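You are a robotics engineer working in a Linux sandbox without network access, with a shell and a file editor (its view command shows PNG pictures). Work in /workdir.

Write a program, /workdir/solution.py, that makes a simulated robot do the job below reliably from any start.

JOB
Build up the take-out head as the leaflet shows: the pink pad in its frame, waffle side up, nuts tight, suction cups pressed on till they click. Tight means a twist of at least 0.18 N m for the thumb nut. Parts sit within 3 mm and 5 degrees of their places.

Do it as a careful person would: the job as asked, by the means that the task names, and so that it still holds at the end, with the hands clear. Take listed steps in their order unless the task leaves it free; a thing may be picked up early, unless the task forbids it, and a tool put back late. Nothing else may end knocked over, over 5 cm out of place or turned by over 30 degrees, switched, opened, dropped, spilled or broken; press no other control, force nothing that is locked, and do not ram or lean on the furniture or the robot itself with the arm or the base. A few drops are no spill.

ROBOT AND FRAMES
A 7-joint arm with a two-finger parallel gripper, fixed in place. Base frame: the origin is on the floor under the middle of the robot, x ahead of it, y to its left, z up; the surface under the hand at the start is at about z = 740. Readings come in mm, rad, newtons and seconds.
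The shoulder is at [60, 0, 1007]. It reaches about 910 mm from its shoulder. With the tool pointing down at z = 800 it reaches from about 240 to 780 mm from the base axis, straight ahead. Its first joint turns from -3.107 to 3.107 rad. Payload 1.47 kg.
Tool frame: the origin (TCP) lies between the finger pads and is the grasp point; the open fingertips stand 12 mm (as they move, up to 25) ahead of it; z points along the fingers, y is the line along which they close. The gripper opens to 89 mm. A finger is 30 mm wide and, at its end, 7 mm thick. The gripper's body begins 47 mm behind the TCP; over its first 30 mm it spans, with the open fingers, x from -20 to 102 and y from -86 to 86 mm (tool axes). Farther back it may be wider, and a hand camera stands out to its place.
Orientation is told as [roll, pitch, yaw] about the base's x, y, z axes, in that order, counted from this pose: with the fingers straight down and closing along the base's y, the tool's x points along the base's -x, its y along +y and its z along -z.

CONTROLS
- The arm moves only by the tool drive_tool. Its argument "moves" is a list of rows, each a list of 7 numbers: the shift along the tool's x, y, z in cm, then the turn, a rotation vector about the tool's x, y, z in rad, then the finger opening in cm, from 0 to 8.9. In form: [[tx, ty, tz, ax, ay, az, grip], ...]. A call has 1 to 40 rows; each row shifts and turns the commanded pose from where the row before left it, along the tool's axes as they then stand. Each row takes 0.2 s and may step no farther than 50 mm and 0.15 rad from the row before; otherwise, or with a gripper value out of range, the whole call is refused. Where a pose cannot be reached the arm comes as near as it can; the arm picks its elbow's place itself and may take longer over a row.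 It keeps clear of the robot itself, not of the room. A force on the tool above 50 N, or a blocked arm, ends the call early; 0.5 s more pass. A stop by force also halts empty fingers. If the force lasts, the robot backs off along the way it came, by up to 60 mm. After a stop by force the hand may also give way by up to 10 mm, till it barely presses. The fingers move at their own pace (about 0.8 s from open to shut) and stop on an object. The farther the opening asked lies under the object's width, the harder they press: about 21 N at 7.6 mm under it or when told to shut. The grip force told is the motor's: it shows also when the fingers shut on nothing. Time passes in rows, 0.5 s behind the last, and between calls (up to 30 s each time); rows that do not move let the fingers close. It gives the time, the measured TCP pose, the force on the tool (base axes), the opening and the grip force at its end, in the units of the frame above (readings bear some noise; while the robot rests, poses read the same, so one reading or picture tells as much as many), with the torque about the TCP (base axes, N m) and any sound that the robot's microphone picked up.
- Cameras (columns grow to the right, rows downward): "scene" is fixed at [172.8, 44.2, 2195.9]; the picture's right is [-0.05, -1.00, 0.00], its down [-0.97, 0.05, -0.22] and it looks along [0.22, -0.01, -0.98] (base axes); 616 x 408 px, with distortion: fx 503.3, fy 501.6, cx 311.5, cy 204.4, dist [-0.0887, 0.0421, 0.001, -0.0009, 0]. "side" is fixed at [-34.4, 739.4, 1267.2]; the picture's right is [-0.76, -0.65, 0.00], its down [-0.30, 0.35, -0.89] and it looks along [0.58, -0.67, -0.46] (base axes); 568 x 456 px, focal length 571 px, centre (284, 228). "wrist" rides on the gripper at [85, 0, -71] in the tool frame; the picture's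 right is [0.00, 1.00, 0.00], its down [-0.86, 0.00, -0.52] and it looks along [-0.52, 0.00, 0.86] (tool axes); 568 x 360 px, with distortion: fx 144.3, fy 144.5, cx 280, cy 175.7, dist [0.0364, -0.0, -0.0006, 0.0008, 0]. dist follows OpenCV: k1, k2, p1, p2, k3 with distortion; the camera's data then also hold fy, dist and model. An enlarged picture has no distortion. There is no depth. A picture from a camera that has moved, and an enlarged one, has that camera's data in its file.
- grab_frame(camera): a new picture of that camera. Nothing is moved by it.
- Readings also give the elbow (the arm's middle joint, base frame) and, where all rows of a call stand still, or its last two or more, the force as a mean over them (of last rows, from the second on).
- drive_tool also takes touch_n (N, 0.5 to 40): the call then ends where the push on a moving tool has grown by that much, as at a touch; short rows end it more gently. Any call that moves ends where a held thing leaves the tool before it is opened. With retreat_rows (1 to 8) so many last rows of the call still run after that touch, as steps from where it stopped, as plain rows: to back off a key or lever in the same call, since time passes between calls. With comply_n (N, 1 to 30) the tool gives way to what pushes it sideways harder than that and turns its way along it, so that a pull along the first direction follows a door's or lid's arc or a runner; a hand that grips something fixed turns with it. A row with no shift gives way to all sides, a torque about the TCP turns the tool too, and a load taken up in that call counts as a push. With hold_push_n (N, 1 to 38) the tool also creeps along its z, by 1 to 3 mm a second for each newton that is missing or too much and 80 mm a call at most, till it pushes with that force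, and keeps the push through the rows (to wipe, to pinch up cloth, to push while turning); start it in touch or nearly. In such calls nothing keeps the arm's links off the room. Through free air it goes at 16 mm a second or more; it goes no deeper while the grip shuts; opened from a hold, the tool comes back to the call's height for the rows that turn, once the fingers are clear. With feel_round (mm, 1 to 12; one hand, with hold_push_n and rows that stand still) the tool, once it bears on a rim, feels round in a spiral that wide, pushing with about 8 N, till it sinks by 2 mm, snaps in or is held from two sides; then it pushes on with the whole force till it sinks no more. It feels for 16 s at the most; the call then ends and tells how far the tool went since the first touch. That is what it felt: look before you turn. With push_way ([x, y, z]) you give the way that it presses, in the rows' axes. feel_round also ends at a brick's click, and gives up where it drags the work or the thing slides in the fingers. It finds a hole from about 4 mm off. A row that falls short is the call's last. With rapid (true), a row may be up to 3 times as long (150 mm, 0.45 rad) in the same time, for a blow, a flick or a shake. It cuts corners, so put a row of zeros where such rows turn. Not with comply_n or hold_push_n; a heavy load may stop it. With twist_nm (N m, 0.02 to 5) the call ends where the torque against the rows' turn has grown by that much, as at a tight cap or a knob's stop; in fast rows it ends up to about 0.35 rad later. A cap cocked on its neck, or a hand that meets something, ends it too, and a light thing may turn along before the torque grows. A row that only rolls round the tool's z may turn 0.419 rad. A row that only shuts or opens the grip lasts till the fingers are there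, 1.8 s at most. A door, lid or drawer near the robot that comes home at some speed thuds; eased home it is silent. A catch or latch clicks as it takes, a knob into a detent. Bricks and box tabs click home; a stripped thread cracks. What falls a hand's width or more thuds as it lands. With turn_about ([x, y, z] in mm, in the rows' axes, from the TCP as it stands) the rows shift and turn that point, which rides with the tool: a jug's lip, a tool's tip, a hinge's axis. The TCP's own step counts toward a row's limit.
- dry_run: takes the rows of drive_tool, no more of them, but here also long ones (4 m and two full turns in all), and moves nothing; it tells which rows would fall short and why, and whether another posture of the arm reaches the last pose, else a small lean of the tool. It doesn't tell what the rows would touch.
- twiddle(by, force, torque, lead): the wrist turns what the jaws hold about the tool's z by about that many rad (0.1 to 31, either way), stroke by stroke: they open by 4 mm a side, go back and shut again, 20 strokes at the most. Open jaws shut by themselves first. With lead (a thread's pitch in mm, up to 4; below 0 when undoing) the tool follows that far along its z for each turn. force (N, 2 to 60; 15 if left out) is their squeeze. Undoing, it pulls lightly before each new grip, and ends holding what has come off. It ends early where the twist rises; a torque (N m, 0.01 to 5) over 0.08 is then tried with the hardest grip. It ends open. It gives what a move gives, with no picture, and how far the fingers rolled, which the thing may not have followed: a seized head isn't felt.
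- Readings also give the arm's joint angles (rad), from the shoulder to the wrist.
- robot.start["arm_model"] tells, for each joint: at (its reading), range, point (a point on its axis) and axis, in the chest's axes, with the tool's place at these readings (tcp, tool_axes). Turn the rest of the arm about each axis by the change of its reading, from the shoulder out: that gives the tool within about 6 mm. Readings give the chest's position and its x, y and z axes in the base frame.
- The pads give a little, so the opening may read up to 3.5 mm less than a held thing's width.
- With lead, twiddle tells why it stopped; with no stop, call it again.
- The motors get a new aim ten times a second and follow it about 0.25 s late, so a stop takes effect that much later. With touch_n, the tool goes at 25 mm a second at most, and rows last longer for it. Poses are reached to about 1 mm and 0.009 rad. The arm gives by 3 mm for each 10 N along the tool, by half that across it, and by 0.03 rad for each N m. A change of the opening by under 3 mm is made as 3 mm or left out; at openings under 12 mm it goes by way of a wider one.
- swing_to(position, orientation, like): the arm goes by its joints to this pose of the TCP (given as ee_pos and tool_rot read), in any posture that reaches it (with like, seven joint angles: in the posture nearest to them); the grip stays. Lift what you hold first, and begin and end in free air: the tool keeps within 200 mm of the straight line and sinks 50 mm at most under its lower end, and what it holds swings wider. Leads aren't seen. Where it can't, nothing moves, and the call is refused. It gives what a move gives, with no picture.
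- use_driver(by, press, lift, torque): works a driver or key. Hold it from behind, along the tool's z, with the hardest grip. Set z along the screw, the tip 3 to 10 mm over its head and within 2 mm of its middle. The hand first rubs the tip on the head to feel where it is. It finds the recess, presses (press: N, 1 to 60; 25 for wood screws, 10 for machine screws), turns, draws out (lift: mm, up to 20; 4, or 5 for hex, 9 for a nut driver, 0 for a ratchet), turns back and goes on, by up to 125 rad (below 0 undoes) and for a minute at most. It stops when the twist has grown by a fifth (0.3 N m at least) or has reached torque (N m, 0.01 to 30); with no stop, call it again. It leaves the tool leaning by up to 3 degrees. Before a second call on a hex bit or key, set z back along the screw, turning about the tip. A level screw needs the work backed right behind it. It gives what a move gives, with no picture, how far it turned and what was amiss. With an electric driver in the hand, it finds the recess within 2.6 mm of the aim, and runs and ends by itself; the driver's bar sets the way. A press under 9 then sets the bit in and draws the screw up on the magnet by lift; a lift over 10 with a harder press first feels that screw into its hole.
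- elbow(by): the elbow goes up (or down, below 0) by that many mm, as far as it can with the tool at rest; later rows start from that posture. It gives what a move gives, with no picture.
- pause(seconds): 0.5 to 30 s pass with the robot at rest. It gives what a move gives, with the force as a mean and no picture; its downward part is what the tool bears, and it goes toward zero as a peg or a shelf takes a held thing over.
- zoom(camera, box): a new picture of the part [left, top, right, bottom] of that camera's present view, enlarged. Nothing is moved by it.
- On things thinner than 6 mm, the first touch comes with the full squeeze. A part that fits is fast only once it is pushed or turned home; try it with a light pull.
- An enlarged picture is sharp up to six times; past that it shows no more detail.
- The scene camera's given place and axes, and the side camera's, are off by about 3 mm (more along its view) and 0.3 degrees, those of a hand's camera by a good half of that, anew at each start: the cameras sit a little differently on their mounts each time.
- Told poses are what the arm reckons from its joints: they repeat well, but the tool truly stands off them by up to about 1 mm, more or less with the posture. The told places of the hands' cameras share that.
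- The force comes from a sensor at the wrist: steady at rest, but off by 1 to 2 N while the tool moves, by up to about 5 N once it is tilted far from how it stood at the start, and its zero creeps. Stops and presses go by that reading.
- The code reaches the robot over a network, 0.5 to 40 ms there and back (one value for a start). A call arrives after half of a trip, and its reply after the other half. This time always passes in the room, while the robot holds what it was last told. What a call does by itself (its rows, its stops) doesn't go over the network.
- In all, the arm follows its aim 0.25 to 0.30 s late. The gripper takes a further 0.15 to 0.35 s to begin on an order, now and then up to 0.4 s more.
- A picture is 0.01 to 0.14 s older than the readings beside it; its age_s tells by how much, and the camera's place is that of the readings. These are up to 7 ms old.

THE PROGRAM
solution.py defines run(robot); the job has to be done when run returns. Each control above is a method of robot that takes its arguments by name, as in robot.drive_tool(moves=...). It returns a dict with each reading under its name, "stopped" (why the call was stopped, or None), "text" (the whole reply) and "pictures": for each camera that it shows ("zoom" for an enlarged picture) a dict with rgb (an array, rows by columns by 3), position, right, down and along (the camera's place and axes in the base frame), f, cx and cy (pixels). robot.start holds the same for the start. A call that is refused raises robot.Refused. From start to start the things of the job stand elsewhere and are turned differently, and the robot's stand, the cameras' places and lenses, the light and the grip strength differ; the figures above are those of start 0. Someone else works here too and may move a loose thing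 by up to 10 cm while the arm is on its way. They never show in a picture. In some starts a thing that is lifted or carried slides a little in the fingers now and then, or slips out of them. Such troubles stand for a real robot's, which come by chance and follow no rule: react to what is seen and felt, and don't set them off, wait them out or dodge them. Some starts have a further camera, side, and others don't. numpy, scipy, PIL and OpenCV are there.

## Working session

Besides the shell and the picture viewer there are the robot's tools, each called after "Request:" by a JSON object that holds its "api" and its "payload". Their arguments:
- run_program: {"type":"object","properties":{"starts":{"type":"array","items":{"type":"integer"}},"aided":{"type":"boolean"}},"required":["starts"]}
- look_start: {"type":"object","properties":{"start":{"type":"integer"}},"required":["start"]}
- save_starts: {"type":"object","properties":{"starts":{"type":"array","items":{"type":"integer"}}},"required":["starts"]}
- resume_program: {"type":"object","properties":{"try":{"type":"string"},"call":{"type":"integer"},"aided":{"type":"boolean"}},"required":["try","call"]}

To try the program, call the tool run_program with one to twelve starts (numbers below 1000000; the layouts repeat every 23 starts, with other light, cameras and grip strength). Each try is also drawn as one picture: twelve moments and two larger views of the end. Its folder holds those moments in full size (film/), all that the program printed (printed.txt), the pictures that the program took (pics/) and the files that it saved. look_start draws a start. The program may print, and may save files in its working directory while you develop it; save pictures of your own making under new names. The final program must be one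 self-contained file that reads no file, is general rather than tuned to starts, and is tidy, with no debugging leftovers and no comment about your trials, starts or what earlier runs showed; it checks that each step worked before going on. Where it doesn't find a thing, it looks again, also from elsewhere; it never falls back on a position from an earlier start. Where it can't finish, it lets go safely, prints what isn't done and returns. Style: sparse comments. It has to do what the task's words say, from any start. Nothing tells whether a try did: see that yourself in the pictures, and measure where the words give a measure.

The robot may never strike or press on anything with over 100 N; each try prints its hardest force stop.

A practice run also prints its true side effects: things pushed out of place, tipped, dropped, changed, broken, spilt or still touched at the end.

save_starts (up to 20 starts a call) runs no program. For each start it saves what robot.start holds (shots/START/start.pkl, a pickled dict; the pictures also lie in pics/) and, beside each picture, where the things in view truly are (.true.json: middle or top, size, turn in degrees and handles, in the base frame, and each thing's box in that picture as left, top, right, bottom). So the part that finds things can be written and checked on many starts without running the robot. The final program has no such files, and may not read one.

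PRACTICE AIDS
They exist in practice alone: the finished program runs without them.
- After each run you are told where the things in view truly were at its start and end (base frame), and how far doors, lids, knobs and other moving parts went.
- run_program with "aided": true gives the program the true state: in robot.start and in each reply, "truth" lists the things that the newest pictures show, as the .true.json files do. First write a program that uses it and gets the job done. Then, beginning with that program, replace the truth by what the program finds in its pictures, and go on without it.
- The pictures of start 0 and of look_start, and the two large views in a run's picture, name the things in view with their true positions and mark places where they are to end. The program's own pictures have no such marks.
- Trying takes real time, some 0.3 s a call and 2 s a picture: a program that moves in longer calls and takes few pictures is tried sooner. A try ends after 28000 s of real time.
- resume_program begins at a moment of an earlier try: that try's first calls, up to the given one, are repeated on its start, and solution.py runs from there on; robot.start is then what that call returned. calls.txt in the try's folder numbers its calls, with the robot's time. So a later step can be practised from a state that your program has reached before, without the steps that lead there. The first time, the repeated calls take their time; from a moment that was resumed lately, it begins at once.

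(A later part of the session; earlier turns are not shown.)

View /workdir/runs/014_start0/film.png

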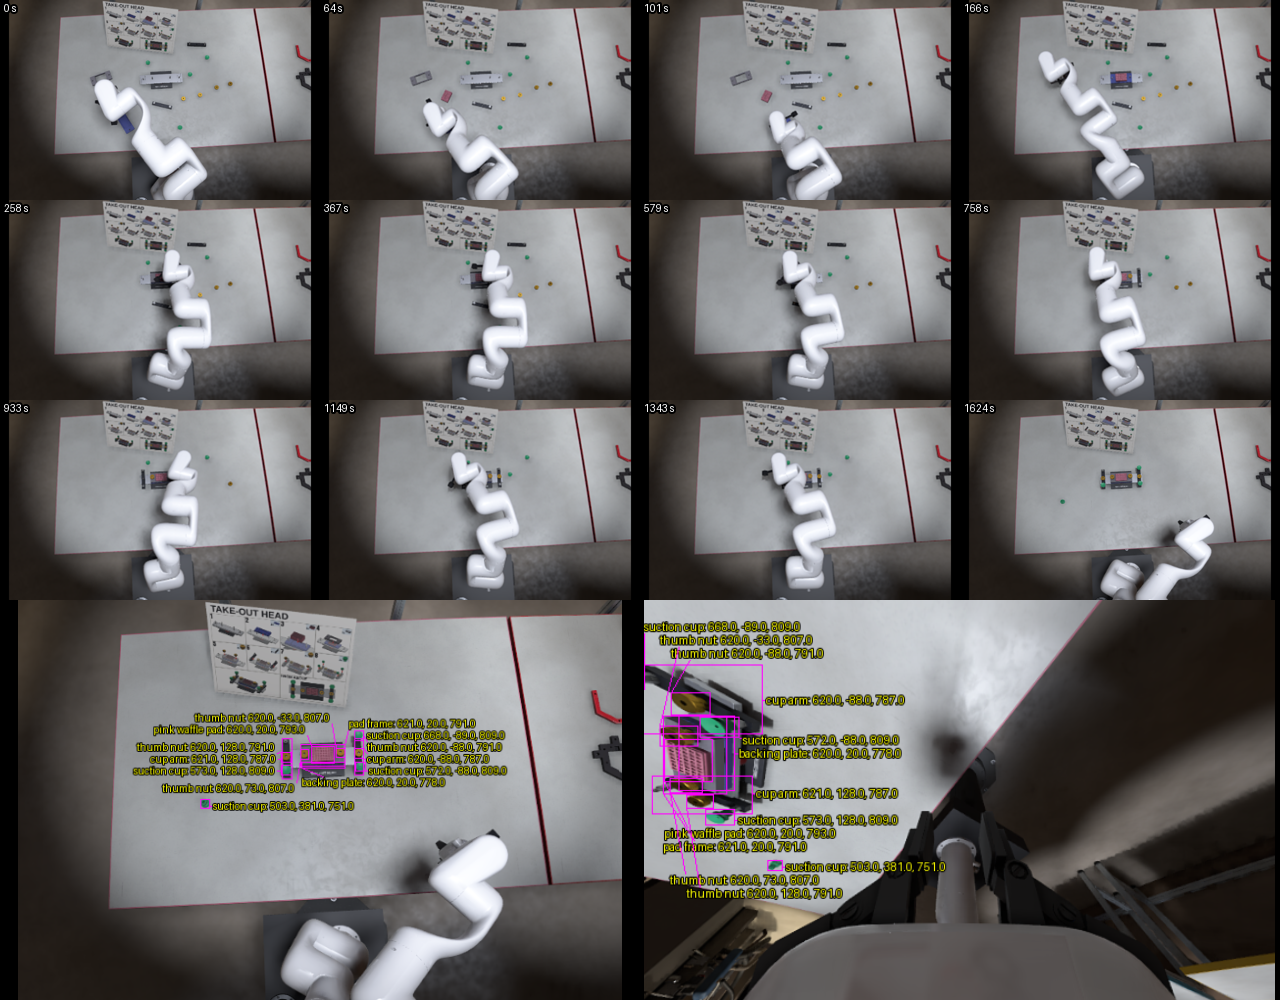

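```bash
cd /workdir && grep -v "^  #" runs/014_start0/log.txt | grep -v "^EXAMINE <thumb" | cut -c1-170 | head -230
```

```text
SURVEY
FIND_LEAFLET . -> True
FIND_HEAD . -> True
CALIBRATE . [625.5 23.1 740.0 y1.572 l0.000] -> [619.3 20.8 740.0 y1.567 l0.000]
MOUNT [84.14, -0.66, -70.83] [-42.3, -42.84, 153.1]
TAKE_IN . -> None
LOOSE plate(369,248,740) pad(526,235,740) nut(570,-400,740) nut(552,-313,740) nut(492,-104,740) nut(509,-207,740) cup(319,-73,740) cup(642,-157,740) cup(732,97,740) cup(7
LAY backing plate [619.3 20.8 772.2 y1.567 l0.000] 40.8
TAKE backing plate [619.3 20.8 772.2 y1.567 l0.000]
PICK <backing plate [368.6 247.6 740.0 y0.527 l0.000]> [619.3 20.8 772.2 y1.567 l0.000]
EXAMINE <backing plate [368.6 247.6 740.0 y0.527 l0.000]> [368.6 247.6 740.0 y0.527 l0.000] -> ([368.1 246.9 740.0 y0.518 l0.000] 0.9)
APPROACH <backing plate [368.1 246.9 740.0 y0.518 l0.000]> . -> [368.1 246.9 764.1 y0.518 l0.000]
IN_HAND [-0.2 0.0 24.6 y0.000 l0.005] -> ([-0.1 0.1 24.6 y0.000 l0.005] 0.82)
INSERT [619.3 20.8 772.2 y1.567 l0.000] 40.8 1.6 6.0
IN_HAND [-0.1 0.1 24.6 y0.000 l0.005] -> ([5.2 -0.6 24.6 y0.000 l0.005] 0.41)
HAS_SLID -> True
TROUBLE in lay the backing plate slid in the fingers
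RECOVER
SET_DOWN
LOWER 764.64 2.5 -> 4.36
LAY backing plate [619.3 20.8 772.2 y1.567 l0.000] 40.8
TAKE backing plate [619.3 20.8 772.2 y1.567 l0.000]
PICK <backing plate [340.5 150.1 740.0 y-1.048 l0.000]> [619.3 20.8 772.2 y1.567 l0.000]
EXAMINE <backing plate [340.5 150.1 740.0 y-1.048 l0.000]> [340.5 150.1 740.0 y-1.048 l0.000] -> ([340.8 149.4 740.1 y-1.049 l0.000] 0.95)
APPROACH <backing plate [340.8 149.4 740.1 y-1.049 l0.000]> . -> [340.8 149.4 764.3 y-1.049 l0.000]
IN_HAND [0.6 0.0 24.0 y0.000 l0.002] -> ([0.1 -0.1 24.0 y0.000 l0.002] 0.9)
INSERT [619.3 20.8 772.2 y1.567 l0.000] 40.8 1.6 6.0
IN_HAND [0.1 -0.1 24.0 y0.000 l0.002] -> ([0.1 -0.1 24.0 y0.000 l0.002] 0.87)
HAS_SLID -> False
LOWER 796.15 6.0 -> -0.15
CONFIRM <backing plate [619.0 21.2 772.0 y-1.568 l0.000]> [619.3 20.8 772.2 y1.567 l0.000]
EXAMINE <backing plate [619.0 21.2 772.0 y-1.568 l0.000]> [619.3 20.8 772.2 y-1.574 l0.000] -> ([619.3 21.4 772.3 y-1.567 l0.003] 0.88)
LAY pad [619.3 21.4 780.6 y1.567 l0.000] 5
TAKE pad [619.3 21.4 780.6 y1.567 l0.000]
PICK <pad [525.8 234.9 740.0 y2.673 l0.000]> [619.3 21.4 780.6 y1.567 l0.000]
EXAMINE <pad [525.8 234.9 740.0 y2.673 l0.000]> [525.8 234.9 740.0 y2.673 l0.000] -> ([525.3 234.2 740.4 y2.670 l0.000] 0.87)
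APPROACH <pad [525.3 234.2 740.4 y2.670 l0.000]> . -> [525.3 234.2 770.8 y-0.472 l0.000]
IN_HAND [-0.3 0.0 30.5 y3.142 l0.004] -> ([-0.6 0.0 30.5 y-3.142 l0.004] 0.67)
INSERT [619.3 21.4 780.6 y1.567 l0.000] 5 1.6 6.0
IN_HAND [-0.6 0.0 30.5 y-3.142 l0.004] -> ([-0.6 0.1 30.5 y-3.142 l0.004] 0.68)
HAS_SLID -> False
LOWER 811.08 6.0 -> -0.48
CONFIRM <pad [619.8 21.3 780.2 y1.567 l0.000]> [619.3 21.4 780.6 y1.567 l0.000]
EXAMINE <pad [619.8 21.3 780.2 y1.567 l0.000]> [619.3 21.4 780.6 y1.567 l0.000] -> ([619.3 21.4 780.5 y1.571 l0.003] 0.91)
LAY pad frame [619.3 20.8 784.2 y1.567 l0.000] 28.8
TAKE pad frame [619.3 20.8 784.2 y1.567 l0.000]
PICK <pad frame [650.3 390.9 740.0 y1.882 l0.000]> [619.3 20.8 784.2 y1.567 l0.000]
EXAMINE <pad frame [650.3 390.9 740.0 y1.882 l0.000]> [650.3 390.9 740.0 y1.882 l0.000] -> ([650.0 389.3 740.3 y1.875 l0.000] 0.96)
APPROACH <pad frame [650.0 389.3 740.3 y1.875 l0.000]> . -> [650.0 389.3 764.5 y-1.267 l0.000]
IN_HAND [0.7 0.0 24.1 y3.142 l0.003] -> ([0.2 0.1 24.1 y-3.142 l0.003] 0.95)
INSERT [619.3 20.8 784.2 y1.567 l0.000] 28.8 1.6 6.0
IN_HAND [0.2 0.1 24.1 y-3.142 l0.003] -> ([0.2 0.0 24.1 y-3.142 l0.003] 0.96)
HAS_SLID -> False
LOWER 808.24 6.0 -> 0.26
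CONFIRM <pad frame [619.6 21.0 784.4 y1.569 l0.000]> [619.3 20.8 784.2 y1.567 l0.000]
EXAMINE <pad frame [619.6 21.0 784.4 y1.569 l0.000]> [619.3 20.8 784.2 y1.567 l0.000] -> ([619.4 21.4 784.1 y1.568 l0.002] 0.88)
SCREW [619.1 -32.2 798.2 y1.567 l0.000] 14.8
TAKE thumb nut [619.1 -32.2 798.2 y1.567 l0.000]
PICK <thumb nut [491.9 -104.3 740.0 y1.571 l0.000]> [619.1 -32.2 798.2 y1.567 l0.000]
APPROACH <thumb nut [492.2 -105.2 740.1 y1.571 l0.000]> . -> [492.2 -105.2 776.4 y-1.833 l0.000]
IN_HAND [0.3 0.0 36.3 y-3.142 l0.000] -> ([-0.6 0.0 36.3 y3.142 l0.000] 0.77)
INSERT [619.1 -32.2 798.2 y1.567 l0.000] 14.8 12.3 3.0
IN_HAND [-0.6 0.0 36.3 y3.142 l0.000] -> ([-0.6 0.1 36.3 y3.142 l0.000] 0.73)
HAS_SLID -> False
LOWER 834.5 3.0 -> 5.5
NUT_HEIGHT <thumb nut [619.1 -32.1 804.2 y1.567 l0.000]> [619.1 -32.2 798.2 y1.567 l0.000] -> 6.04
NUT_HEIGHT <thumb nut [619.6 -32.0 804.0 y1.567 l0.000]> [619.1 -32.2 798.2 y1.567 l0.000] -> 5.81
NUT_HEIGHT <thumb nut [619.4 -32.1 803.5 y1.567 l0.000]> [619.1 -32.2 798.2 y1.567 l0.000] -> 5.29
NUT_HEIGHT <thumb nut [619.4 -32.1 802.6 y1.567 l0.000]> [619.1 -32.2 798.2 y1.567 l0.000] -> 4.48
NUT_HEIGHT <thumb nut [619.5 -32.1 802.1 y1.567 l0.000]> [619.1 -32.2 798.2 y1.567 l0.000] -> 3.89
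NUT_HEIGHT <thumb nut [619.5 -32.0 801.4 y1.567 l0.000]> [619.1 -32.2 798.2 y1.567 l0.000] -> 3.19
NUT_HEIGHT <thumb nut [619.5 -32.1 801.5 y1.567 l0.000]> [619.1 -32.2 798.2 y1.567 l0.000] -> 3.31
NUT_HEIGHT <thumb nut [619.5 -32.0 800.5 y1.567 l0.000]> [619.1 -32.2 798.2 y1.567 l0.000] -> 2.31
NUT_HEIGHT <thumb nut [619.5 -32.0 800.0 y1.567 l0.000]> [619.1 -32.2 798.2 y1.567 l0.000] -> 1.84
NUT_HEIGHT <thumb nut [619.6 -32.0 799.2 y1.567 l0.000]> [619.1 -32.2 798.2 y1.567 l0.000] -> 0.99
NUT_HEIGHT <thumb nut [619.5 -32.0 798.6 y1.567 l0.000]> [619.1 -32.2 798.2 y1.567 l0.000] -> 0.48
NUT_HEIGHT <thumb nut [619.5 -32.0 799.0 y1.567 l0.000]> [619.1 -32.2 798.2 y1.567 l0.000] -> 0.84
TROUBLE in screw the nut doesn't get tight
RECOVER
SCREW [619.1 -32.2 798.2 y1.567 l0.000] 14.8
NUT_HEIGHT <thumb nut [619.2 -32.1 798.4 y1.567 l0.000]> [619.1 -32.2 798.2 y1.567 l0.000] -> 0.25
NUT_HEIGHT <thumb nut [619.4 -32.1 798.5 y1.567 l0.000]> [619.1 -32.2 798.2 y1.567 l0.000] -> 0.34
SCREW [619.5 73.8 798.2 y1.567 l0.000] 14.8
TAKE thumb nut [619.5 73.8 798.2 y1.567 l0.000]
PICK <thumb nut [509.5 -207.1 740.0 y1.571 l0.000]> [619.5 73.8 798.2 y1.567 l0.000]
APPROACH <thumb nut [509.8 -207.4 740.0 y1.571 l0.000]> . -> [509.8 -207.4 776.3 y1.309 l0.000]
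IN_HAND [0.2 0.0 36.0 y-0.000 l0.002] -> ([0.0 0.1 36.0 y-0.000 l0.002] 0.81)
INSERT [619.5 73.8 798.2 y1.567 l0.000] 14.8 12.3 3.0
IN_HAND [0.0 0.1 36.0 y-0.000 l0.002] -> ([0.0 0.1 36.0 y-0.000 l0.002] 0.65)
HAS_SLID -> False
LOWER 834.16 3.0 -> 6.14
NUT_HEIGHT <thumb nut [619.4 73.9 805.2 y1.567 l0.000]> [619.5 73.8 798.2 y1.567 l0.000] -> 7.08
NUT_HEIGHT <thumb nut [619.4 73.7 804.2 y1.567 l0.000]> [619.5 73.8 798.2 y1.567 l0.000] -> 6.01
NUT_HEIGHT <thumb nut [619.4 73.8 803.4 y1.567 l0.000]> [619.5 73.8 798.2 y1.567 l0.000] -> 5.27
NUT_HEIGHT <thumb nut [619.3 73.7 802.7 y1.567 l0.000]> [619.5 73.8 798.2 y1.567 l0.000] -> 4.55
NUT_HEIGHT <thumb nut [619.3 73.6 801.8 y1.567 l0.000]> [619.5 73.8 798.2 y1.567 l0.000] -> 3.63
NUT_HEIGHT <thumb nut [619.4 73.7 801.0 y1.567 l0.000]> [619.5 73.8 798.2 y1.567 l0.000] -> 2.79
NUT_HEIGHT <thumb nut [619.5 73.8 800.6 y1.567 l0.000]> [619.5 73.8 798.2 y1.567 l0.000] -> 2.45
NUT_HEIGHT <thumb nut [619.4 73.7 800.0 y1.567 l0.000]> [619.5 73.8 798.2 y1.567 l0.000] -> 1.82
NUT_HEIGHT <thumb nut [619.3 73.6 799.3 y1.567 l0.000]> [619.5 73.8 798.2 y1.567 l0.000] -> 1.15
NUT_HEIGHT <thumb nut [619.4 73.8 798.7 y1.567 l0.000]> [619.5 73.8 798.2 y1.567 l0.000] -> 0.54
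CLEAR_ARMS_WAY
LAY cup arm [618.9 -87.2 768.3 y3.138 l0.000] 28.5
TAKE cup arm [618.9 -87.2 768.3 y3.138 l0.000]
PICK <cup arm [458.4 24.3 740.0 y1.275 l0.000]> [618.9 -87.2 768.3 y3.138 l0.000]
EXAMINE <cup arm [458.4 24.3 740.0 y1.275 l0.000]> [458.4 24.3 740.0 y1.275 l0.000] -> ([458.3 23.9 740.0 y1.273 l0.000] 0.88)
APPROACH <cup arm [458.3 23.9 740.0 y1.273 l0.000]> . -> [458.3 23.9 771.0 y1.273 l0.000]
IN_HAND [-1.0 0.0 31.2 y0.000 l0.005] -> ([-1.1 -0.0 31.2 y0.000 l0.005] 0.71)
INSERT [618.9 -87.2 768.3 y3.138 l0.000] 28.5 1.6 6.0
IN_HAND [-1.1 -0.0 31.2 y0.000 l0.005] -> ([-0.7 -0.1 31.2 y-0.000 l0.005] 0.72)
HAS_SLID -> False
LOWER 799.44 6.0 -> -0.54
CONFIRM <cup arm [619.0 -87.1 767.7 y-0.007 l0.000]> [618.9 -87.2 768.3 y3.138 l0.000]
EXAMINE <cup arm [619.0 -87.1 767.7 y-0.007 l0.000]> [618.9 -87.2 768.3 y-0.003 l0.000] -> ([618.7 -87.1 768.3 y-0.009 l0.005] 0.8)
LAY cup arm [619.7 128.8 768.3 y3.138 l0.000] 28.5
TAKE cup arm [619.7 128.8 768.3 y3.138 l0.000]
PICK <cup arm [842.9 -217.7 740.0 y1.485 l0.000]> [619.7 128.8 768.3 y3.138 l0.000]
APPROACH <cup arm [842.9 -217.7 740.0 y1.485 l0.000]> . -> None
FETCH <cup arm [842.9 -217.7 740.0 y1.485 l0.000]>
PICK <cup arm [842.9 -217.7 740.0 y1.485 l0.000]>
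APPROACH <cup arm [842.9 -217.7 740.0 y1.485 l0.000]> . -> None
DRAG <cup arm [842.9 -217.7 740.0 y1.485 l0.000]>
EXAMINE <cup arm [842.9 -217.7 740.0 y1.485 l0.000]> [842.9 -217.7 740.0 y1.485 l0.000] -> ([841.7 -217.5 740.1 y1.484 l0.000] 0.86)
APPROACH <cup arm [841.7 -217.5 740.1 y1.484 l0.000]> . -> [837.3 -169.7 784.6 y0.029 l0.350]
SEARCH cup arm [730.85, -171.53, 759.14]
TAKE_IN . [560.85, -341.53] -> None
LOOSE nut(570,-400,740) nut(552,-313,740) cup(642,-156,740) cup(749,-274,740) cup(319,-73,740) arm(731,-173,740)
PICK <cup arm [731.1 -172.7 740.0 y1.482 l0.000]> [619.7 128.8 768.3 y3.138 l0.000]
EXAMINE <cup arm [731.1 -172.7 740.0 y1.482 l0.000]> [731.1 -172.7 740.0 y1.482 l0.000] -> ([731.2 -172.9 740.1 y1.479 l0.000] 0.91)
APPROACH <cup arm [731.2 -172.9 740.1 y1.479 l0.000]> . -> [731.2 -172.9 771.1 y1.479 l0.000]
IN_HAND [0.2 0.0 31.5 y0.000 l0.004] -> ([0.2 -0.0 31.5 y0.000 l0.004] 0.82)
INSERT [619.7 128.8 768.3 y3.138 l0.000] 28.5 1.6 6.0
IN_HAND [0.2 -0.0 31.5 y0.000 l0.004] -> ([-0.1 -0.0 31.5 y0.000 l0.004] 0.66)
HAS_SLID -> False
LOWER 799.78 6.0 -> 9.62
LOWER 799.78 6.0 -> 9.62
LOWER 799.78 6.0 -> 9.62
LOWER 799.78 6.0 -> 9.82
LOWER 799.78 6.0 -> -0.48
CONFIRM <cup arm [619.3 128.4 767.8 y-0.002 l0.000]> [619.7 128.8 768.3 y3.138 l0.000]
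EXAMINE <cup arm [619.3 128.4 767.8 y-0.002 l0.000]> [619.7 128.8 768.3 y-0.003 l0.000] -> ([619.3 128.3 768.4 y-0.004 l0.003] 0.81)
SCREW [618.9 -87.2 782.3 y1.567 l0.000] 14.5
TAKE thumb nut [618.9 -87.2 782.3 y1.567 l0.000]
PICK <thumb nut [551.7 -313.5 740.0 y1.571 l0.000]> [618.9 -87.2 782.3 y1.567 l0.000]
APPROACH <thumb nut [551.9 -312.3 740.0 y1.571 l0.000]> . -> [551.9 -312.3 776.4 y-0.785 l0.000]
IN_HAND [-0.0 0.0 36.1 y-3.142 l0.004] -> ([-0.4 -0.0 36.1 y3.142 l0.004] 0.82)
INSERT [618.9 -87.2 782.3 y1.567 l0.000] 14.5 12.0 3.0
IN_HAND [-0.4 -0.0 36.1 y3.142 l0.004] -> ([-0.3 -0.1 36.1 y3.142 l0.004] 0.72)
HAS_SLID -> False
LOWER 818.32 3.0 -> 5.88
NUT_HEIGHT <thumb nut [619.1 -86.9 788.3 y1.567 l0.000]> [618.9 -87.2 782.3 y1.567 l0.000] -> 6.04
NUT_HEIGHT <thumb nut [619.6 -86.9 788.5 y1.567 l0.000]> [618.9 -87.2 782.3 y1.567 l0.000] -> 6.19
NUT_HEIGHT <thumb nut [619.6 -86.9 787.6 y1.567 l0.000]> [618.9 -87.2 782.3 y1.567 l0.000] -> 5.31
NUT_HEIGHT <thumb nut [619.5 -86.9 787.1 y1.567 l0.000]> [618.9 -87.2 782.3 y1.567 l0.000] -> 4.87
NUT_HEIGHT <thumb nut [619.6 -86.9 786.4 y1.567 l0.000]> [618.9 -87.2 782.3 y1.567 l0.000] -> 4.1
NUT_HEIGHT <thumb nut [619.6 -86.9 785.2 y1.567 l0.000]> [618.9 -87.2 782.3 y1.567 l0.000] -> 2.89
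NUT_HEIGHT <thumb nut [619.6 -86.8 784.6 y1.567 l0.000]> [618.9 -87.2 782.3 y1.567 l0.000] -> 2.34
NUT_HEIGHT <thumb nut [619.5 -86.9 784.2 y1.567 l0.000]> [618.9 -87.2 782.3 y1.567 l0.000] -> 1.9
NUT_HEIGHT <thumb nut [619.5 -86.9 783.6 y1.567 l0.000]> [618.9 -87.2 782.3 y1.567 l0.000] -> 1.33
NUT_HEIGHT <thumb nut [619.6 -86.9 782.9 y1.567 l0.000]> [618.9 -87.2 782.3 y1.567 l0.000] -> 0.66
NUT_HEIGHT <thumb nut [619.5 -86.9 783.0 y1.567 l0.000]> [618.9 -87.2 782.3 y1.567 l0.000] -> 0.71
SCREW [619.7 128.8 782.3 y1.567 l0.000] 14.5
TAKE thumb nut [619.7 128.8 782.3 y1.567 l0.000]
PICK <thumb nut [570.1 -400.5 740.0 y2.356 l0.000]> [619.7 128.8 782.3 y1.567 l0.000]
APPROACH <thumb nut [570.5 -400.0 740.0 y2.356 l0.000]> . -> [570.5 -400.0 776.3 y1.047 l0.000]
IN_HAND [0.8 0.0 36.9 y0.000 l0.005] -> ([0.7 0.0 36.9 y0.000 l0.005] 0.78)
INSERT [619.7 128.8 782.3 y1.567 l0.000] 14.5 12.0 3.0
IN_HAND [0.7 0.0 36.9 y0.000 l0.005] -> ([0.7 0.0 36.9 y0.000 l0.005] 0.78)
HAS_SLID -> False
LOWER 819.17 3.0 -> 6.13
NUT_HEIGHT <thumb nut [619.5 129.0 789.8 y1.567 l0.000]> [619.7 128.8 782.3 y1.567 l0.000] -> 7.49
NUT_HEIGHT <thumb nut [619.6 128.8 787.7 y1.567 l0.000]> [619.7 128.8 782.3 y1.567 l0.000] -> 5.46
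NUT_HEIGHT <thumb nut [619.4 128.6 787.4 y1.567 l0.000]> [619.7 128.8 782.3 y1.567 l0.000] -> 5.15
NUT_HEIGHT <thumb nut [619.5 128.6 786.8 y1.567 l0.000]> [619.7 128.8 782.3 y1.567 l0.000] -> 4.55
NUT_HEIGHT <thumb nut [619.5 128.7 785.7 y1.567 l0.000]> [619.7 128.8 782.3 y1.567 l0.000] -> 3.47
NUT_HEIGHT <thumb nut [619.5 128.7 785.3 y1.567 l0.000]> [619.7 128.8 782.3 y1.567 l0.000] -> 3.08
NUT_HEIGHT <thumb nut [619.4 128.5 784.8 y1.567 l0.000]> [619.7 128.8 782.3 y1.567 l0.000] -> 2.56
NUT_HEIGHT <thumb nut [619.6 128.8 784.2 y1.567 l0.000]> [619.7 128.8 782.3 y1.567 l0.000] -> 1.93
NUT_HEIGHT <thumb nut [619.5 128.7 783.3 y1.567 l0.000]> [619.7 128.8 782.3 y1.567 l0.000] -> 1.08
NUT_HEIGHT <thumb nut [619.4 128.6 782.7 y1.567 l0.000]> [619.7 128.8 782.3 y1.567 l0.000] -> 0.43
TROUBLE in screw the nut doesn't get tight
RECOVER
SCREW [619.7 128.8 782.3 y1.567 l0.000] 14.5
NUT_HEIGHT <thumb nut [619.6 129.0 783.6 y1.567 l0.000]> [619.7 128.8 782.3 y1.567 l0.000] -> 1.29
NUT_HEIGHT <thumb nut [619.4 128.5 782.8 y1.567 l0.000]> [619.7 128.8 782.3 y1.567 l0.000] -> 0.54
NUT_HEIGHT <thumb nut [619.5 128.7 782.5 y1.567 l0.000]> [619.7 128.8 782.3 y1.567 l0.000] -> 0.21
PLUG [570.5 -86.6 798.3 y0.000 l0.000]
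TAKE suction cup [570.5 -86.6 798.3 y0.000 l0.000]
PICK <suction cup [641.8 -156.5 740.0 y3.142 l0.000]> [570.5 -86.6 798.3 y0.000 l0.000]
EXAMINE <suction cup [641.8 -156.5 740.0 y3.142 l0.000]> [641.8 -156.5 740.0 y3.142 l0.000] -> ([642.0 -157.1 740.2 y3.142 l0.000] 0.88)
APPROACH <suction cup [642.0 -157.1 740.2 y3.142 l0.000]> . -> [642.0 -157.1 769.0 y1.571 l0.000]
IN_HAND [0.4 0.0 28.8 y0.000 l0.002] -> ([-0.3 -0.6 28.8 y0.000 l0.002] 0.49)
INSERT [570.5 -86.6 798.3 y0.000 l0.000] 8.0 4.0 12.0
IN_HAND [-0.3 -0.6 28.8 y0.000 l0.002] -> ([-0.5 -0.5 28.8 y0.000 l0.002] 0.37)
HAS_SLID -> False
LOWER 827.03 12.0 -> -0.73
CONFIRM <suction cup [571.9 -87.3 797.5 y1.573 l0.000]> [570.5 -86.6 798.3 y0.000 l0.000]
EXAMINE <suction cup [571.9 -87.3 797.5 y1.573 l0.000]> [570.5 -86.6 798.3 y3.142 l0.000] -> ([571.2 -87.0 798.6 y-3.142 l0.006] 0.94)
PLUG [666.9 -87.5 798.3 y0.000 l0.000]
TAKE suction cup [666.9 -87.5 798.3 y0.000 l0.000]
PICK <suction cup [748.6 -273.6 740.0 y1.571 l0.000]> [666.9 -87.5 798.3 y0.000 l0.000]
EXAMINE <suction cup [748.6 -273.6 740.0 y1.571 l0.000]> [748.6 -273.6 740.0 y1.571 l0.000] -> ([748.5 -273.8 740.0 y1.571 l0.000] 0.93)
APPROACH <suction cup [748.5 -273.8 740.0 y1.571 l0.000]> . -> [746.5 -274.9 769.1 y0.524 l0.170]
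IN_HAND [-3.1 0.0 29.6 y0.000 l0.171] -> ([-3.2 0.1 29.6 y0.000 l0.171] 0.52)
INSERT [666.9 -87.5 798.3 y0.000 l0.000] 8.0 4.0 12.0
IN_HAND [-3.2 0.1 29.6 y0.000 l0.171] -> ([-3.2 -0.5 29.6 y0.000 l0.171] 0.46)
HAS_SLID -> False
LOWER 827.93 12.0 -> -0.63
CONFIRM <suction cup [667.0 -87.9 797.7 y0.522 l0.000]> [666.9 -87.5 798.3 y0.000 l0.000]
EXAMINE <suction cup [667.0 -87.9 797.7 y0.522 l0.000]> [666.9 -87.5 798.3 y0.000 l0.000] -> ([666.8 -87.4 798.6 y-0.000 l0.006] 0.95)
PLUG [571.1 128.5 798.3 y0.000 l0.000]
TAKE suction cup [571.1 128.5 798.3 y0.000 l0.000]
PICK <suction cup [319.2 -72.9 740.0 y1.571 l0.000]> [571.1 128.5 798.3 y0.000 l0.000]
EXAMINE <suction cup [319.2 -72.9 740.0 y1.571 l0.000]> [319.2 -72.9 740.0 y1.571 l0.000] -> ([319.2 -73.6 740.2 y1.571 l0.000] 0.98)
APPROACH <suction cup [319.2 -73.6 740.2 y1.571 l0.000]> . -> [319.2 -73.6 768.9 y0.524 l0.000]
IN_HAND [-0.3 0.0 28.4 y0.000 l0.008] -> ([-0.7 0.3 28.4 y0.000 l0.008] 0.47)
INSERT [571.1 128.5 798.3 y0.000 l0.000] 8.0 4.0 12.0
IN_HAND [-0.7 0.3 28.4 y0.000 l0.008] -> ([-1.8 0.4 28.4 y-0.000 l0.008] 0.32)
HAS_SLID -> True
TROUBLE in plug the suction cup slid in the fingers
RECOVER
SET_DOWN
LOWER 768.44 2.5 -> -1.84
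PLUG [571.1 128.5 798.3 y0.000 l0.000]
TAKE suction cup [571.1 128.5 798.3 y0.000 l0.000]
PICK <suction cup [460.2 119.8 740.0 y1.569 l0.000]> [571.1 128.5 798.3 y0.000 l0.000]
EXAMINE <suction cup [460.2 119.8 740.0 y1.569 l0.000]> [460.2 119.8 740.0 y1.569 l0.000] -> ([461.4 120.7 740.2 y1.569 l0.000] 0.94)
APPROACH <suction cup [461.4 120.7 740.2 y1.569 l0.000]> . -> [461.4 120.7 769.0 y1.569 l0.000]
IN_HAND [-0.6 0.0 28.6 y0.000 l0.004] -> ([-1.4 0.0 28.6 y0.000 l0.004] 0.51)
INSERT [571.1 128.5 798.3 y0.000 l0.000] 8.0 4.0 12.0
```

```bash
cd /workdir && n=$(grep -n "^PLUG" runs/014_start0/log.txt | tail -9 | head -2 | cut -d: -f1 | head -1); grep -n "^PLUG\|^TROUBLE" runs/014_start0/log.txt | head -20; L=$(grep -n "slipped out" runs/014_start0/log.txt | head -1 | cut -d: -f1); sed -n "$((L-22)),$((L+32))p" runs/014_start0/log.txt | cut -c1-190
```

```text
65:TROUBLE in lay the backing plate slid in the fingers
321:TROUBLE in screw the nut doesn't get tight
1016:TROUBLE in screw the nut doesn't get tight
1059:PLUG [570.5 -86.6 798.3 y0.000 l0.000]
1101:PLUG [666.9 -87.5 798.3 y0.000 l0.000]
1142:PLUG [571.1 128.5 798.3 y0.000 l0.000]
1163:TROUBLE in plug the suction cup slid in the fingers
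1176:PLUG [571.1 128.5 798.3 y0.000 l0.000]
1193:TROUBLE in plug the suction cup slipped out of the fingers
1197:PLUG [571.1 128.5 798.3 y0.000 l0.000]
1225:TROUBLE in take the suction cup wasn't where it had been
1226:TROUBLE in plug the suction cup wasn't where it had been
1230:PLUG [571.1 128.5 798.3 y0.000 l0.000]
1275:PLUG [667.5 128.1 798.3 y0.000 l0.000]
1290:TROUBLE in take the suction cup wasn't where it had been
1291:TROUBLE in plug the suction cup wasn't where it had been
1295:PLUG [667.5 128.1 798.3 y0.000 l0.000]
1310:TROUBLE in take the suction cup wasn't where it had been
1311:TROUBLE in plug the suction cup wasn't where it had been
1315:PLUG [667.5 128.1 798.3 y0.000 l0.000]
  #897 dr 2  t1452 460.0 120.3 766.6 | 0.01 -0.01 -1.57 F -0.4 0.7 1.0 Mz 0.0 g 22.3 20.7 q3 0.3  
LOWER 768.44 2.5 -> -1.84
  #898 dr 1  t1453 460.0 120.3 766.6 | 0.01 -0.01 -1.57 F -0.4 0.8 0.9 Mz 0.0 g 22.3 21.0 q3 0.3  
  #899 dr 2  t1454 460.1 120.3 766.6 | 0.01 -0.01 -1.57 F -0.3 0.7 0.9 Mz 0.0 g 36.0 0.0 q3 0.3  
  #900 dr 6  t1456 459.8 121.0 814.7 | 0.01 -0.01 -1.57 F -0.3 0.4 0.6 Mz -0.01 g 36.0 0.1 q3 0.34  
PLUG [571.1 128.5 798.3 y0.000 l0.000]
TAKE suction cup [571.1 128.5 798.3 y0.000 l0.000]
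PICK <suction cup [460.2 119.8 740.0 y1.569 l0.000]> [571.1 128.5 798.3 y0.000 l0.000]
  #901 dr 3  t1457 460.0 119.4 885.2 | 0.0 0.0 -1.57 F -0.3 0.4 0.4 Mz 0.0 g 36.0 0.0 q3 0.33  
  #902 el 0 by=150 t1458 460.0 119.4 884.9 | 0.0 0.0 -1.57 F -0.4 0.4 0.4 Mz -0.01 g 36.0 0.1 q3 0.33  
  #903 dr 5  t1460 459.8 120.0 816.3 | 0.0 0.0 -1.57 F -0.3 0.3 1.0 Mz 0.01 g 36.0 0.1 q3 0.33  
  #904 zoom wrist pic 112
EXAMINE <suction cup [460.2 119.8 740.0 y1.569 l0.000]> [460.2 119.8 740.0 y1.569 l0.000] -> ([461.4 120.7 740.2 y1.569 l0.000] 0.94)
  #905 dr 1  t1461 461.7 121.0 800.6 | 0.0 0.0 -1.57 F -0.4 0.5 0.5 Mz 0.0 g 36.0 0.0 q3 0.32  
APPROACH <suction cup [461.4 120.7 740.2 y1.569 l0.000]> . -> [461.4 120.7 769.0 y1.569 l0.000]
  #906 dr 7 touch_n=5 t1463 461.5 121.2 768.7 | 0.0 0.0 -1.57 F -0.2 0.5 0.5 Mz 0.0 g 36.0 0.0 q3 0.3  
  #907 dr 2  t1464 461.5 121.2 768.8 | 0.0 0.0 -1.57 F -0.5 0.7 0.8 Mz 0.0 g 22.3 20.8 q3 0.3  
  #908 zoom wrist pic 113
IN_HAND [-0.6 0.0 28.6 y0.000 l0.004] -> ([-1.4 0.0 28.6 y0.000 l0.004] 0.51)
  #909 dr 3  t1466 461.4 119.9 809.2 | 0.0 0.0 -1.57 F -0.3 0.6 0.6 Mz 0.0 g 22.3 21.1 q3 0.33  
INSERT [571.1 128.5 798.3 y0.000 l0.000] 8.0 4.0 12.0
  #910 dr 7  t1468 570.8 129.2 884.6 | -0.0 0.0 -1.57 F -0.5 0.4 0.3 Mz 0.0 g 0.0 17.1 q3 0.3 stopped in row 7: the held thing left the tool; the commanded pose is now the measured one HEARD
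TROUBLE in plug the suction cup slipped out of the fingers
RECOVER
  #911 dr 2  t1469 570.9 129.2 885.0 | 0.0 0.0 -1.57 F -0.6 0.3 0.7 Mz 0.0 g 5.9 0.0 q3 0.3  
  #912 dr 4  t1470 570.4 129.4 914.4 | 0.0 0.0 -1.57 F -0.7 0.6 0.7 Mz -0.01 g 5.9 0.2 q3 0.31  
PLUG [571.1 128.5 798.3 y0.000 l0.000]
TAKE suction cup [571.1 128.5 798.3 y0.000 l0.000]
PICK <suction cup [570.8 129.2 740.0 y0.000 l0.000]> [571.1 128.5 798.3 y0.000 l0.000]
  #913 dr 13  t1474 570.4 129.2 884.3 | 0.0 0.0 0.0 F -0.5 0.4 0.9 Mz 0.0 g 36.0 0.1 q3 0.49  
  #914 el 0 by=150 t1475 570.5 129.1 884.6 | 0.0 0.0 -0.0 F -0.4 0.3 0.9 Mz -0.01 g 36.0 0.1 q3 0.49  
  #915 dr 5  t1476 570.9 129.1 815.9 | 0.0 0.0 -0.0 F -0.3 0.5 0.6 Mz 0.0 g 36.0 0.0 q3 0.45  
  #916 zoom wrist pic 114
EXAMINE <suction cup [570.8 129.2 740.0 y0.000 l0.000]> [570.8 129.2 740.0 y0.000 l0.000] -> ([578.1 128.6 740.0 y-0.000 l0.000] 0.23)
SEARCH suction cup [570.8, 129.2, 750.75]
  #917 dr 11  t1480 591.0 95.0 910.4 | 0.0 0.0 -1.05 F -0.3 0.8 0.4 Mz 0.0 g 30.1 0.1 q3 0.34  
  #918 el 0 by=150 t1480 591.2 94.9 910.5 | 0.0 -0.0 -1.04 F -0.4 0.8 0.6 Mz 0.0 g 30.1 0.1 q3 0.34  
  #919 dr 3  t1482 591.3 94.0 910.5 | 0.0 -0.0 -1.04 F -0.5 0.7 0.7 Mz -0.01 g 30.1 0.1 q3 0.34  
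  #920 zoom wrist pic 115
TAKE_IN . [400.8, -40.8] -> None
LOOSE cup(733,96,740)
  #921 dr 27  t1488 251.7 -268.5 1022.8 | 0.0 -0.0 2.19 F -0.2 0.2 0.6 Mz 0.0 g 30.1 0.0 q3 -0.03  
  #922 dr 3  t1489 252.9 -268.9 1020.8 | -0.0 0.0 2.19 F -0.4 0.6 0.5 Mz 0.0 g 30.1 0.1 q3 -0.03  
  #923 zoom scene pic 116
  #924 zoom scene pic 117
  #925 zoom scene pic 118
  #926 zoom scene pic 119
  #927 zoom scene pic 120
  #928 zoom scene pic 121
  #929 zoom scene pic 122
  #930 zoom scene pic 123
  #931 zoom scene pic 124
TAKE_IN . -> None
LOOSE cup(498,379,740) cup(732,97,740)
TROUBLE in take the suction cup wasn't where it had been
```

```bash
cd /workdir && L=$(grep -n "doesn't get tight" runs/014_start0/log.txt | head -1 | cut -d: -f1); sed -n "$((L-36)),$((L+28))p" runs/014_start0/log.txt | grep -v "^EXAM" | cut -c1-170
```

```text
  #201 dr 12 twist_nm=0.13 t306 619.0 -32.1 835.4 | 0.0 -0.0 0.89 F -0.3 1.2 0.1 Mz -0.02 g 25.2 20.6 q3 -0.4  
  #202 dr 2  t308 619.0 -32.2 835.4 | 0.0 -0.0 0.89 F 0.2 0.2 0.0 Mz 0.0 g 34.4 0.2 q3 -0.4  
  #203 dr 13  t311 619.6 -32.6 836.6 | -0.0 -0.0 -1.0 F -0.5 0.0 0.1 Mz -0.01 g 34.4 0.0 q3 0.35  
  #204 zoom wrist pic 43
NUT_HEIGHT <thumb nut [619.6 -32.0 799.2 y1.567 l0.000]> [619.1 -32.2 798.2 y1.567 l0.000] -> 0.99
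  #205 dr 2  t313 619.7 -32.2 836.4 | -0.0 -0.0 -1.0 F 0.7 0.5 0.0 Mz -0.01 g 25.9 20.9 q3 0.35  
  #206 dr 12 twist_nm=0.13 t316 618.7 -33.1 835.1 | 0.0 -0.0 0.88 F -0.5 -0.1 0.6 Mz 0.01 g 25.6 21.1 q3 -0.4  
  #207 dr 2  t317 618.6 -31.9 834.9 | 0.0 0.0 0.89 F 0.0 0.0 0.0 Mz -0.02 g 34.7 0.2 q3 -0.4  
  #208 dr 13  t320 619.2 -32.3 834.9 | 0.0 0.0 -1.0 F -0.5 -0.1 0.4 Mz -0.01 g 34.7 0.0 q3 0.35  
  #209 zoom wrist pic 44
NUT_HEIGHT <thumb nut [619.5 -32.0 798.6 y1.567 l0.000]> [619.1 -32.2 798.2 y1.567 l0.000] -> 0.48
  #210 dr 2  t322 619.6 -32.3 835.2 | 0.0 0.0 -1.0 F 2.5 0.8 0.4 Mz 0.07 g 25.9 21.0 q3 0.35  
  #211 dr 12 twist_nm=0.13 t323 619.2 -31.9 834.8 | 0.01 -0.0 -1.1 F 1.9 0.6 0.4 Mz -0.22 g 25.2 20.7 q3 0.33 TWIST 
  #212 dr 2  t325 619.2 -31.9 834.7 | 0.01 -0.0 -1.09 F 0.0 -0.1 0.3 Mz -0.01 g 34.7 0.1 q3 0.33  
  #213 dr 2  t326 619.0 -31.8 835.2 | 0.0 0.0 -0.99 F 0.0 -0.2 0.1 Mz -0.02 g 34.7 0.1 q3 0.35  
  #214 zoom wrist pic 45
NUT_HEIGHT <thumb nut [619.5 -32.0 799.0 y1.567 l0.000]> [619.1 -32.2 798.2 y1.567 l0.000] -> 0.84
  #215 dr 1  t327 618.9 -31.8 835.3 | 0.0 0.0 -0.99 F 0.1 -0.1 0.2 Mz -0.01 g 34.7 0.1 q3 0.35  
  #216 dr 2  t328 619.5 -32.0 836.4 | 0.0 -0.0 -0.99 F 1.0 -0.6 0.8 Mz -0.04 g 25.6 21.2 q3 0.35  
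  #217 dr 36 twist_nm=0.26 t339 619.3 -32.6 835.5 | -0.0 -0.0 -1.86 F -0.4 0.1 0.2 Mz 0.14 g 25.6 21.1 q3 0.2  
  #218 dr 2  t341 619.3 -32.6 835.5 | -0.0 -0.0 -1.87 F -0.6 0.3 0.1 Mz -0.02 g 34.7 0.0 q3 0.2  
  #219 dr 7  t343 618.8 -32.1 835.3 | 0.0 -0.0 -1.0 F -0.2 0.0 -0.3 Mz -0.01 g 34.7 0.0 q3 0.35  
  #220 dr 2  t344 619.1 -31.8 835.4 | 0.0 -0.0 -1.0 F 2.1 0.9 0.1 Mz 0.0 g 25.9 20.7 q3 0.35  
  #221 dr 36 twist_nm=0.23 t352 619.1 -32.3 835.2 | -0.0 0.0 -1.87 F -0.2 0.8 0.4 Mz 0.2 g 25.6 21.3 q3 0.2  
  #222 dr 2  t353 619.3 -32.5 834.9 | -0.0 0.0 -1.88 F -0.2 0.3 0.5 Mz -0.01 g 34.7 0.1 q3 0.2  
  #223 dr 7  t355 618.4 -32.6 835.2 | -0.0 0.0 -1.0 F -0.1 -0.2 0.4 Mz -0.01 g 34.7 0.1 q3 0.35  
  #224 dr 2  t356 619.5 -32.1 835.8 | 0.0 -0.0 -1.0 F 0.3 0.8 0.8 Mz -0.05 g 25.9 20.6 q3 0.35  
  #225 dr 36 twist_nm=0.2 t367 619.4 -32.2 835.7 | -0.0 0.0 -1.86 F -0.3 0.3 0.5 Mz 0.23 g 25.6 21.2 q3 0.2  
  #226 dr 2  t368 619.4 -32.2 835.7 | -0.0 0.0 -1.87 F -0.3 0.0 0.3 Mz -0.01 g 34.7 0.0 q3 0.2  
  #227 dr 7  t370 619.0 -32.5 835.0 | -0.0 -0.0 -1.0 F -0.5 0.2 0.0 Mz -0.01 g 34.7 0.0 q3 0.35  
  #228 dr 2  t372 619.5 -32.3 835.2 | 0.0 -0.0 -1.0 F 1.9 1.0 0.2 Mz 0.0 g 25.9 21.2 q3 0.35  
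  #229 dr 36 twist_nm=0.2 t380 619.3 -32.2 834.9 | 0.0 0.0 -1.87 F -0.3 0.2 0.4 Mz 0.26 g 25.6 20.7 q3 0.2  
  #230 dr 2  t381 619.3 -32.2 834.9 | 0.0 0.0 -1.88 F -0.1 0.4 0.4 Mz -0.01 g 34.7 0.0 q3 0.2  
TROUBLE in screw the nut doesn't get tight
RECOVER
  #231 dr 2  t383 619.3 -32.2 834.9 | 0.0 0.0 -1.88 F -0.2 0.4 0.3 Mz -0.01 g 40.9 0.1 q3 0.2  
  #232 dr 4  t384 618.8 -31.6 865.2 | 0.0 0.0 -1.88 F -0.1 0.0 0.2 Mz -0.01 g 40.9 0.0 q3 0.21  
SCREW [619.1 -32.2 798.2 y1.567 l0.000] 14.8
  #233 dr 13  t387 619.1 -32.1 884.7 | 0.0 -0.0 2.88 F -0.2 0.2 0.2 Mz -0.01 g 34.7 0.1 q3 -0.02  
  #234 dr 3  t388 618.8 -32.1 869.7 | 0.0 -0.0 2.88 F -0.1 -0.2 0.7 Mz -0.01 g 34.7 0.1 q3 -0.01  
  #235 zoom wrist pic 46
NUT_HEIGHT <thumb nut [619.2 -32.1 798.4 y1.567 l0.000]> [619.1 -32.2 798.2 y1.567 l0.000] -> 0.25
  #236 dr 19  t393 619.2 -32.1 869.5 | -0.0 -0.0 -1.0 F 0.0 0.1 0.3 Mz -0.02 g 34.7 0.0 q3 0.35  
  #237 dr 7 touch_n=5 t395 619.0 -32.2 834.8 | -0.0 -0.0 -1.0 F -0.1 -0.1 0.7 Mz -0.01 g 34.7 0.1 q3 0.34  
  #238 dr 2  t396 619.2 -32.1 834.7 | 0.0 0.0 -1.0 F -0.1 0.5 0.9 Mz -0.03 g 25.9 20.9 q3 0.34  
  #239 dr 12 twist_nm=0.13 t398 619.3 -32.0 834.4 | 0.0 -0.0 -1.36 F 0.7 -0.1 0.3 Mz -0.04 g 25.6 20.4 q3 0.27 TWIST 
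  #240 dr 2  t399 619.3 -32.0 834.3 | 0.0 -0.0 -1.36 F -0.3 0.2 0.3 Mz -0.01 g 34.7 0.0 q3 0.27  
  #241 dr 3  t400 619.1 -31.6 834.7 | -0.01 0.0 -1.0 F 0.0 -0.1 0.4 Mz -0.01 g 34.7 0.0 q3 0.34  
  #242 zoom wrist pic 47
NUT_HEIGHT <thumb nut [619.4 -32.1 798.5 y1.567 l0.000]> [619.1 -32.2 798.2 y1.567 l0.000] -> 0.34
  #243 dr 1  t401 619.1 -31.6 834.6 | -0.01 0.0 -1.0 F 0.0 -0.1 0.4 Mz -0.01 g 34.7 0.0 q3 0.34  
  #244 dr 2  t403 619.1 -31.7 834.7 | 0.0 0.01 -1.0 F -1.1 -0.1 0.7 Mz -0.04 g 25.9 21.3 q3 0.34  
  #245 dr 36 twist_nm=0.26 t410 619.3 -32.0 834.5 | -0.0 -0.0 -1.86 F -0.7 0.1 0.2 Mz 0.24 g 25.2 21.0 q3 0.19  
  #246 dr 2  t412 619.3 -32.0 834.5 | -0.0 -0.0 -1.87 F -0.5 0.0 0.2 Mz -0.02 g 34.7 0.2 q3 0.19  
  #247 dr 7  t414 619.5 -32.0 835.0 | 0.0 -0.0 -0.99 F -0.1 0.2 0.1 Mz -0.01 g 34.7 0.1 q3 0.34  
  #248 dr 2  t415 619.4 -32.1 835.1 | 0.0 -0.0 -0.99 F 0.3 0.0 0.0 Mz 0.05 g 25.9 20.5 q3 0.34  
  #249 dr 36 twist_nm=0.23 t426 619.1 -32.2 835.0 | 0.0 0.01 -1.87 F -0.2 0.0 0.2 Mz 0.2 g 25.2 20.1 q3 0.19  
  #250 dr 2  t427 619.1 -32.2 835.0 | 0.0 0.01 -1.88 F -0.3 -0.1 0.2 Mz -0.01 g 34.4 0.1 q3 0.19  
  #251 dr 7  t429 618.0 -31.6 834.8 | 0.0 -0.0 -1.0 F 0.0 -0.2 0.2 Mz -0.01 g 34.4 0.1 q3 0.34  
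  #252 dr 2  t431 618.9 -31.6 835.0 | 0.0 -0.0 -1.0 F 2.6 1.4 0.0 Mz 0.06 g 25.9 20.8 q3 0.34  
```

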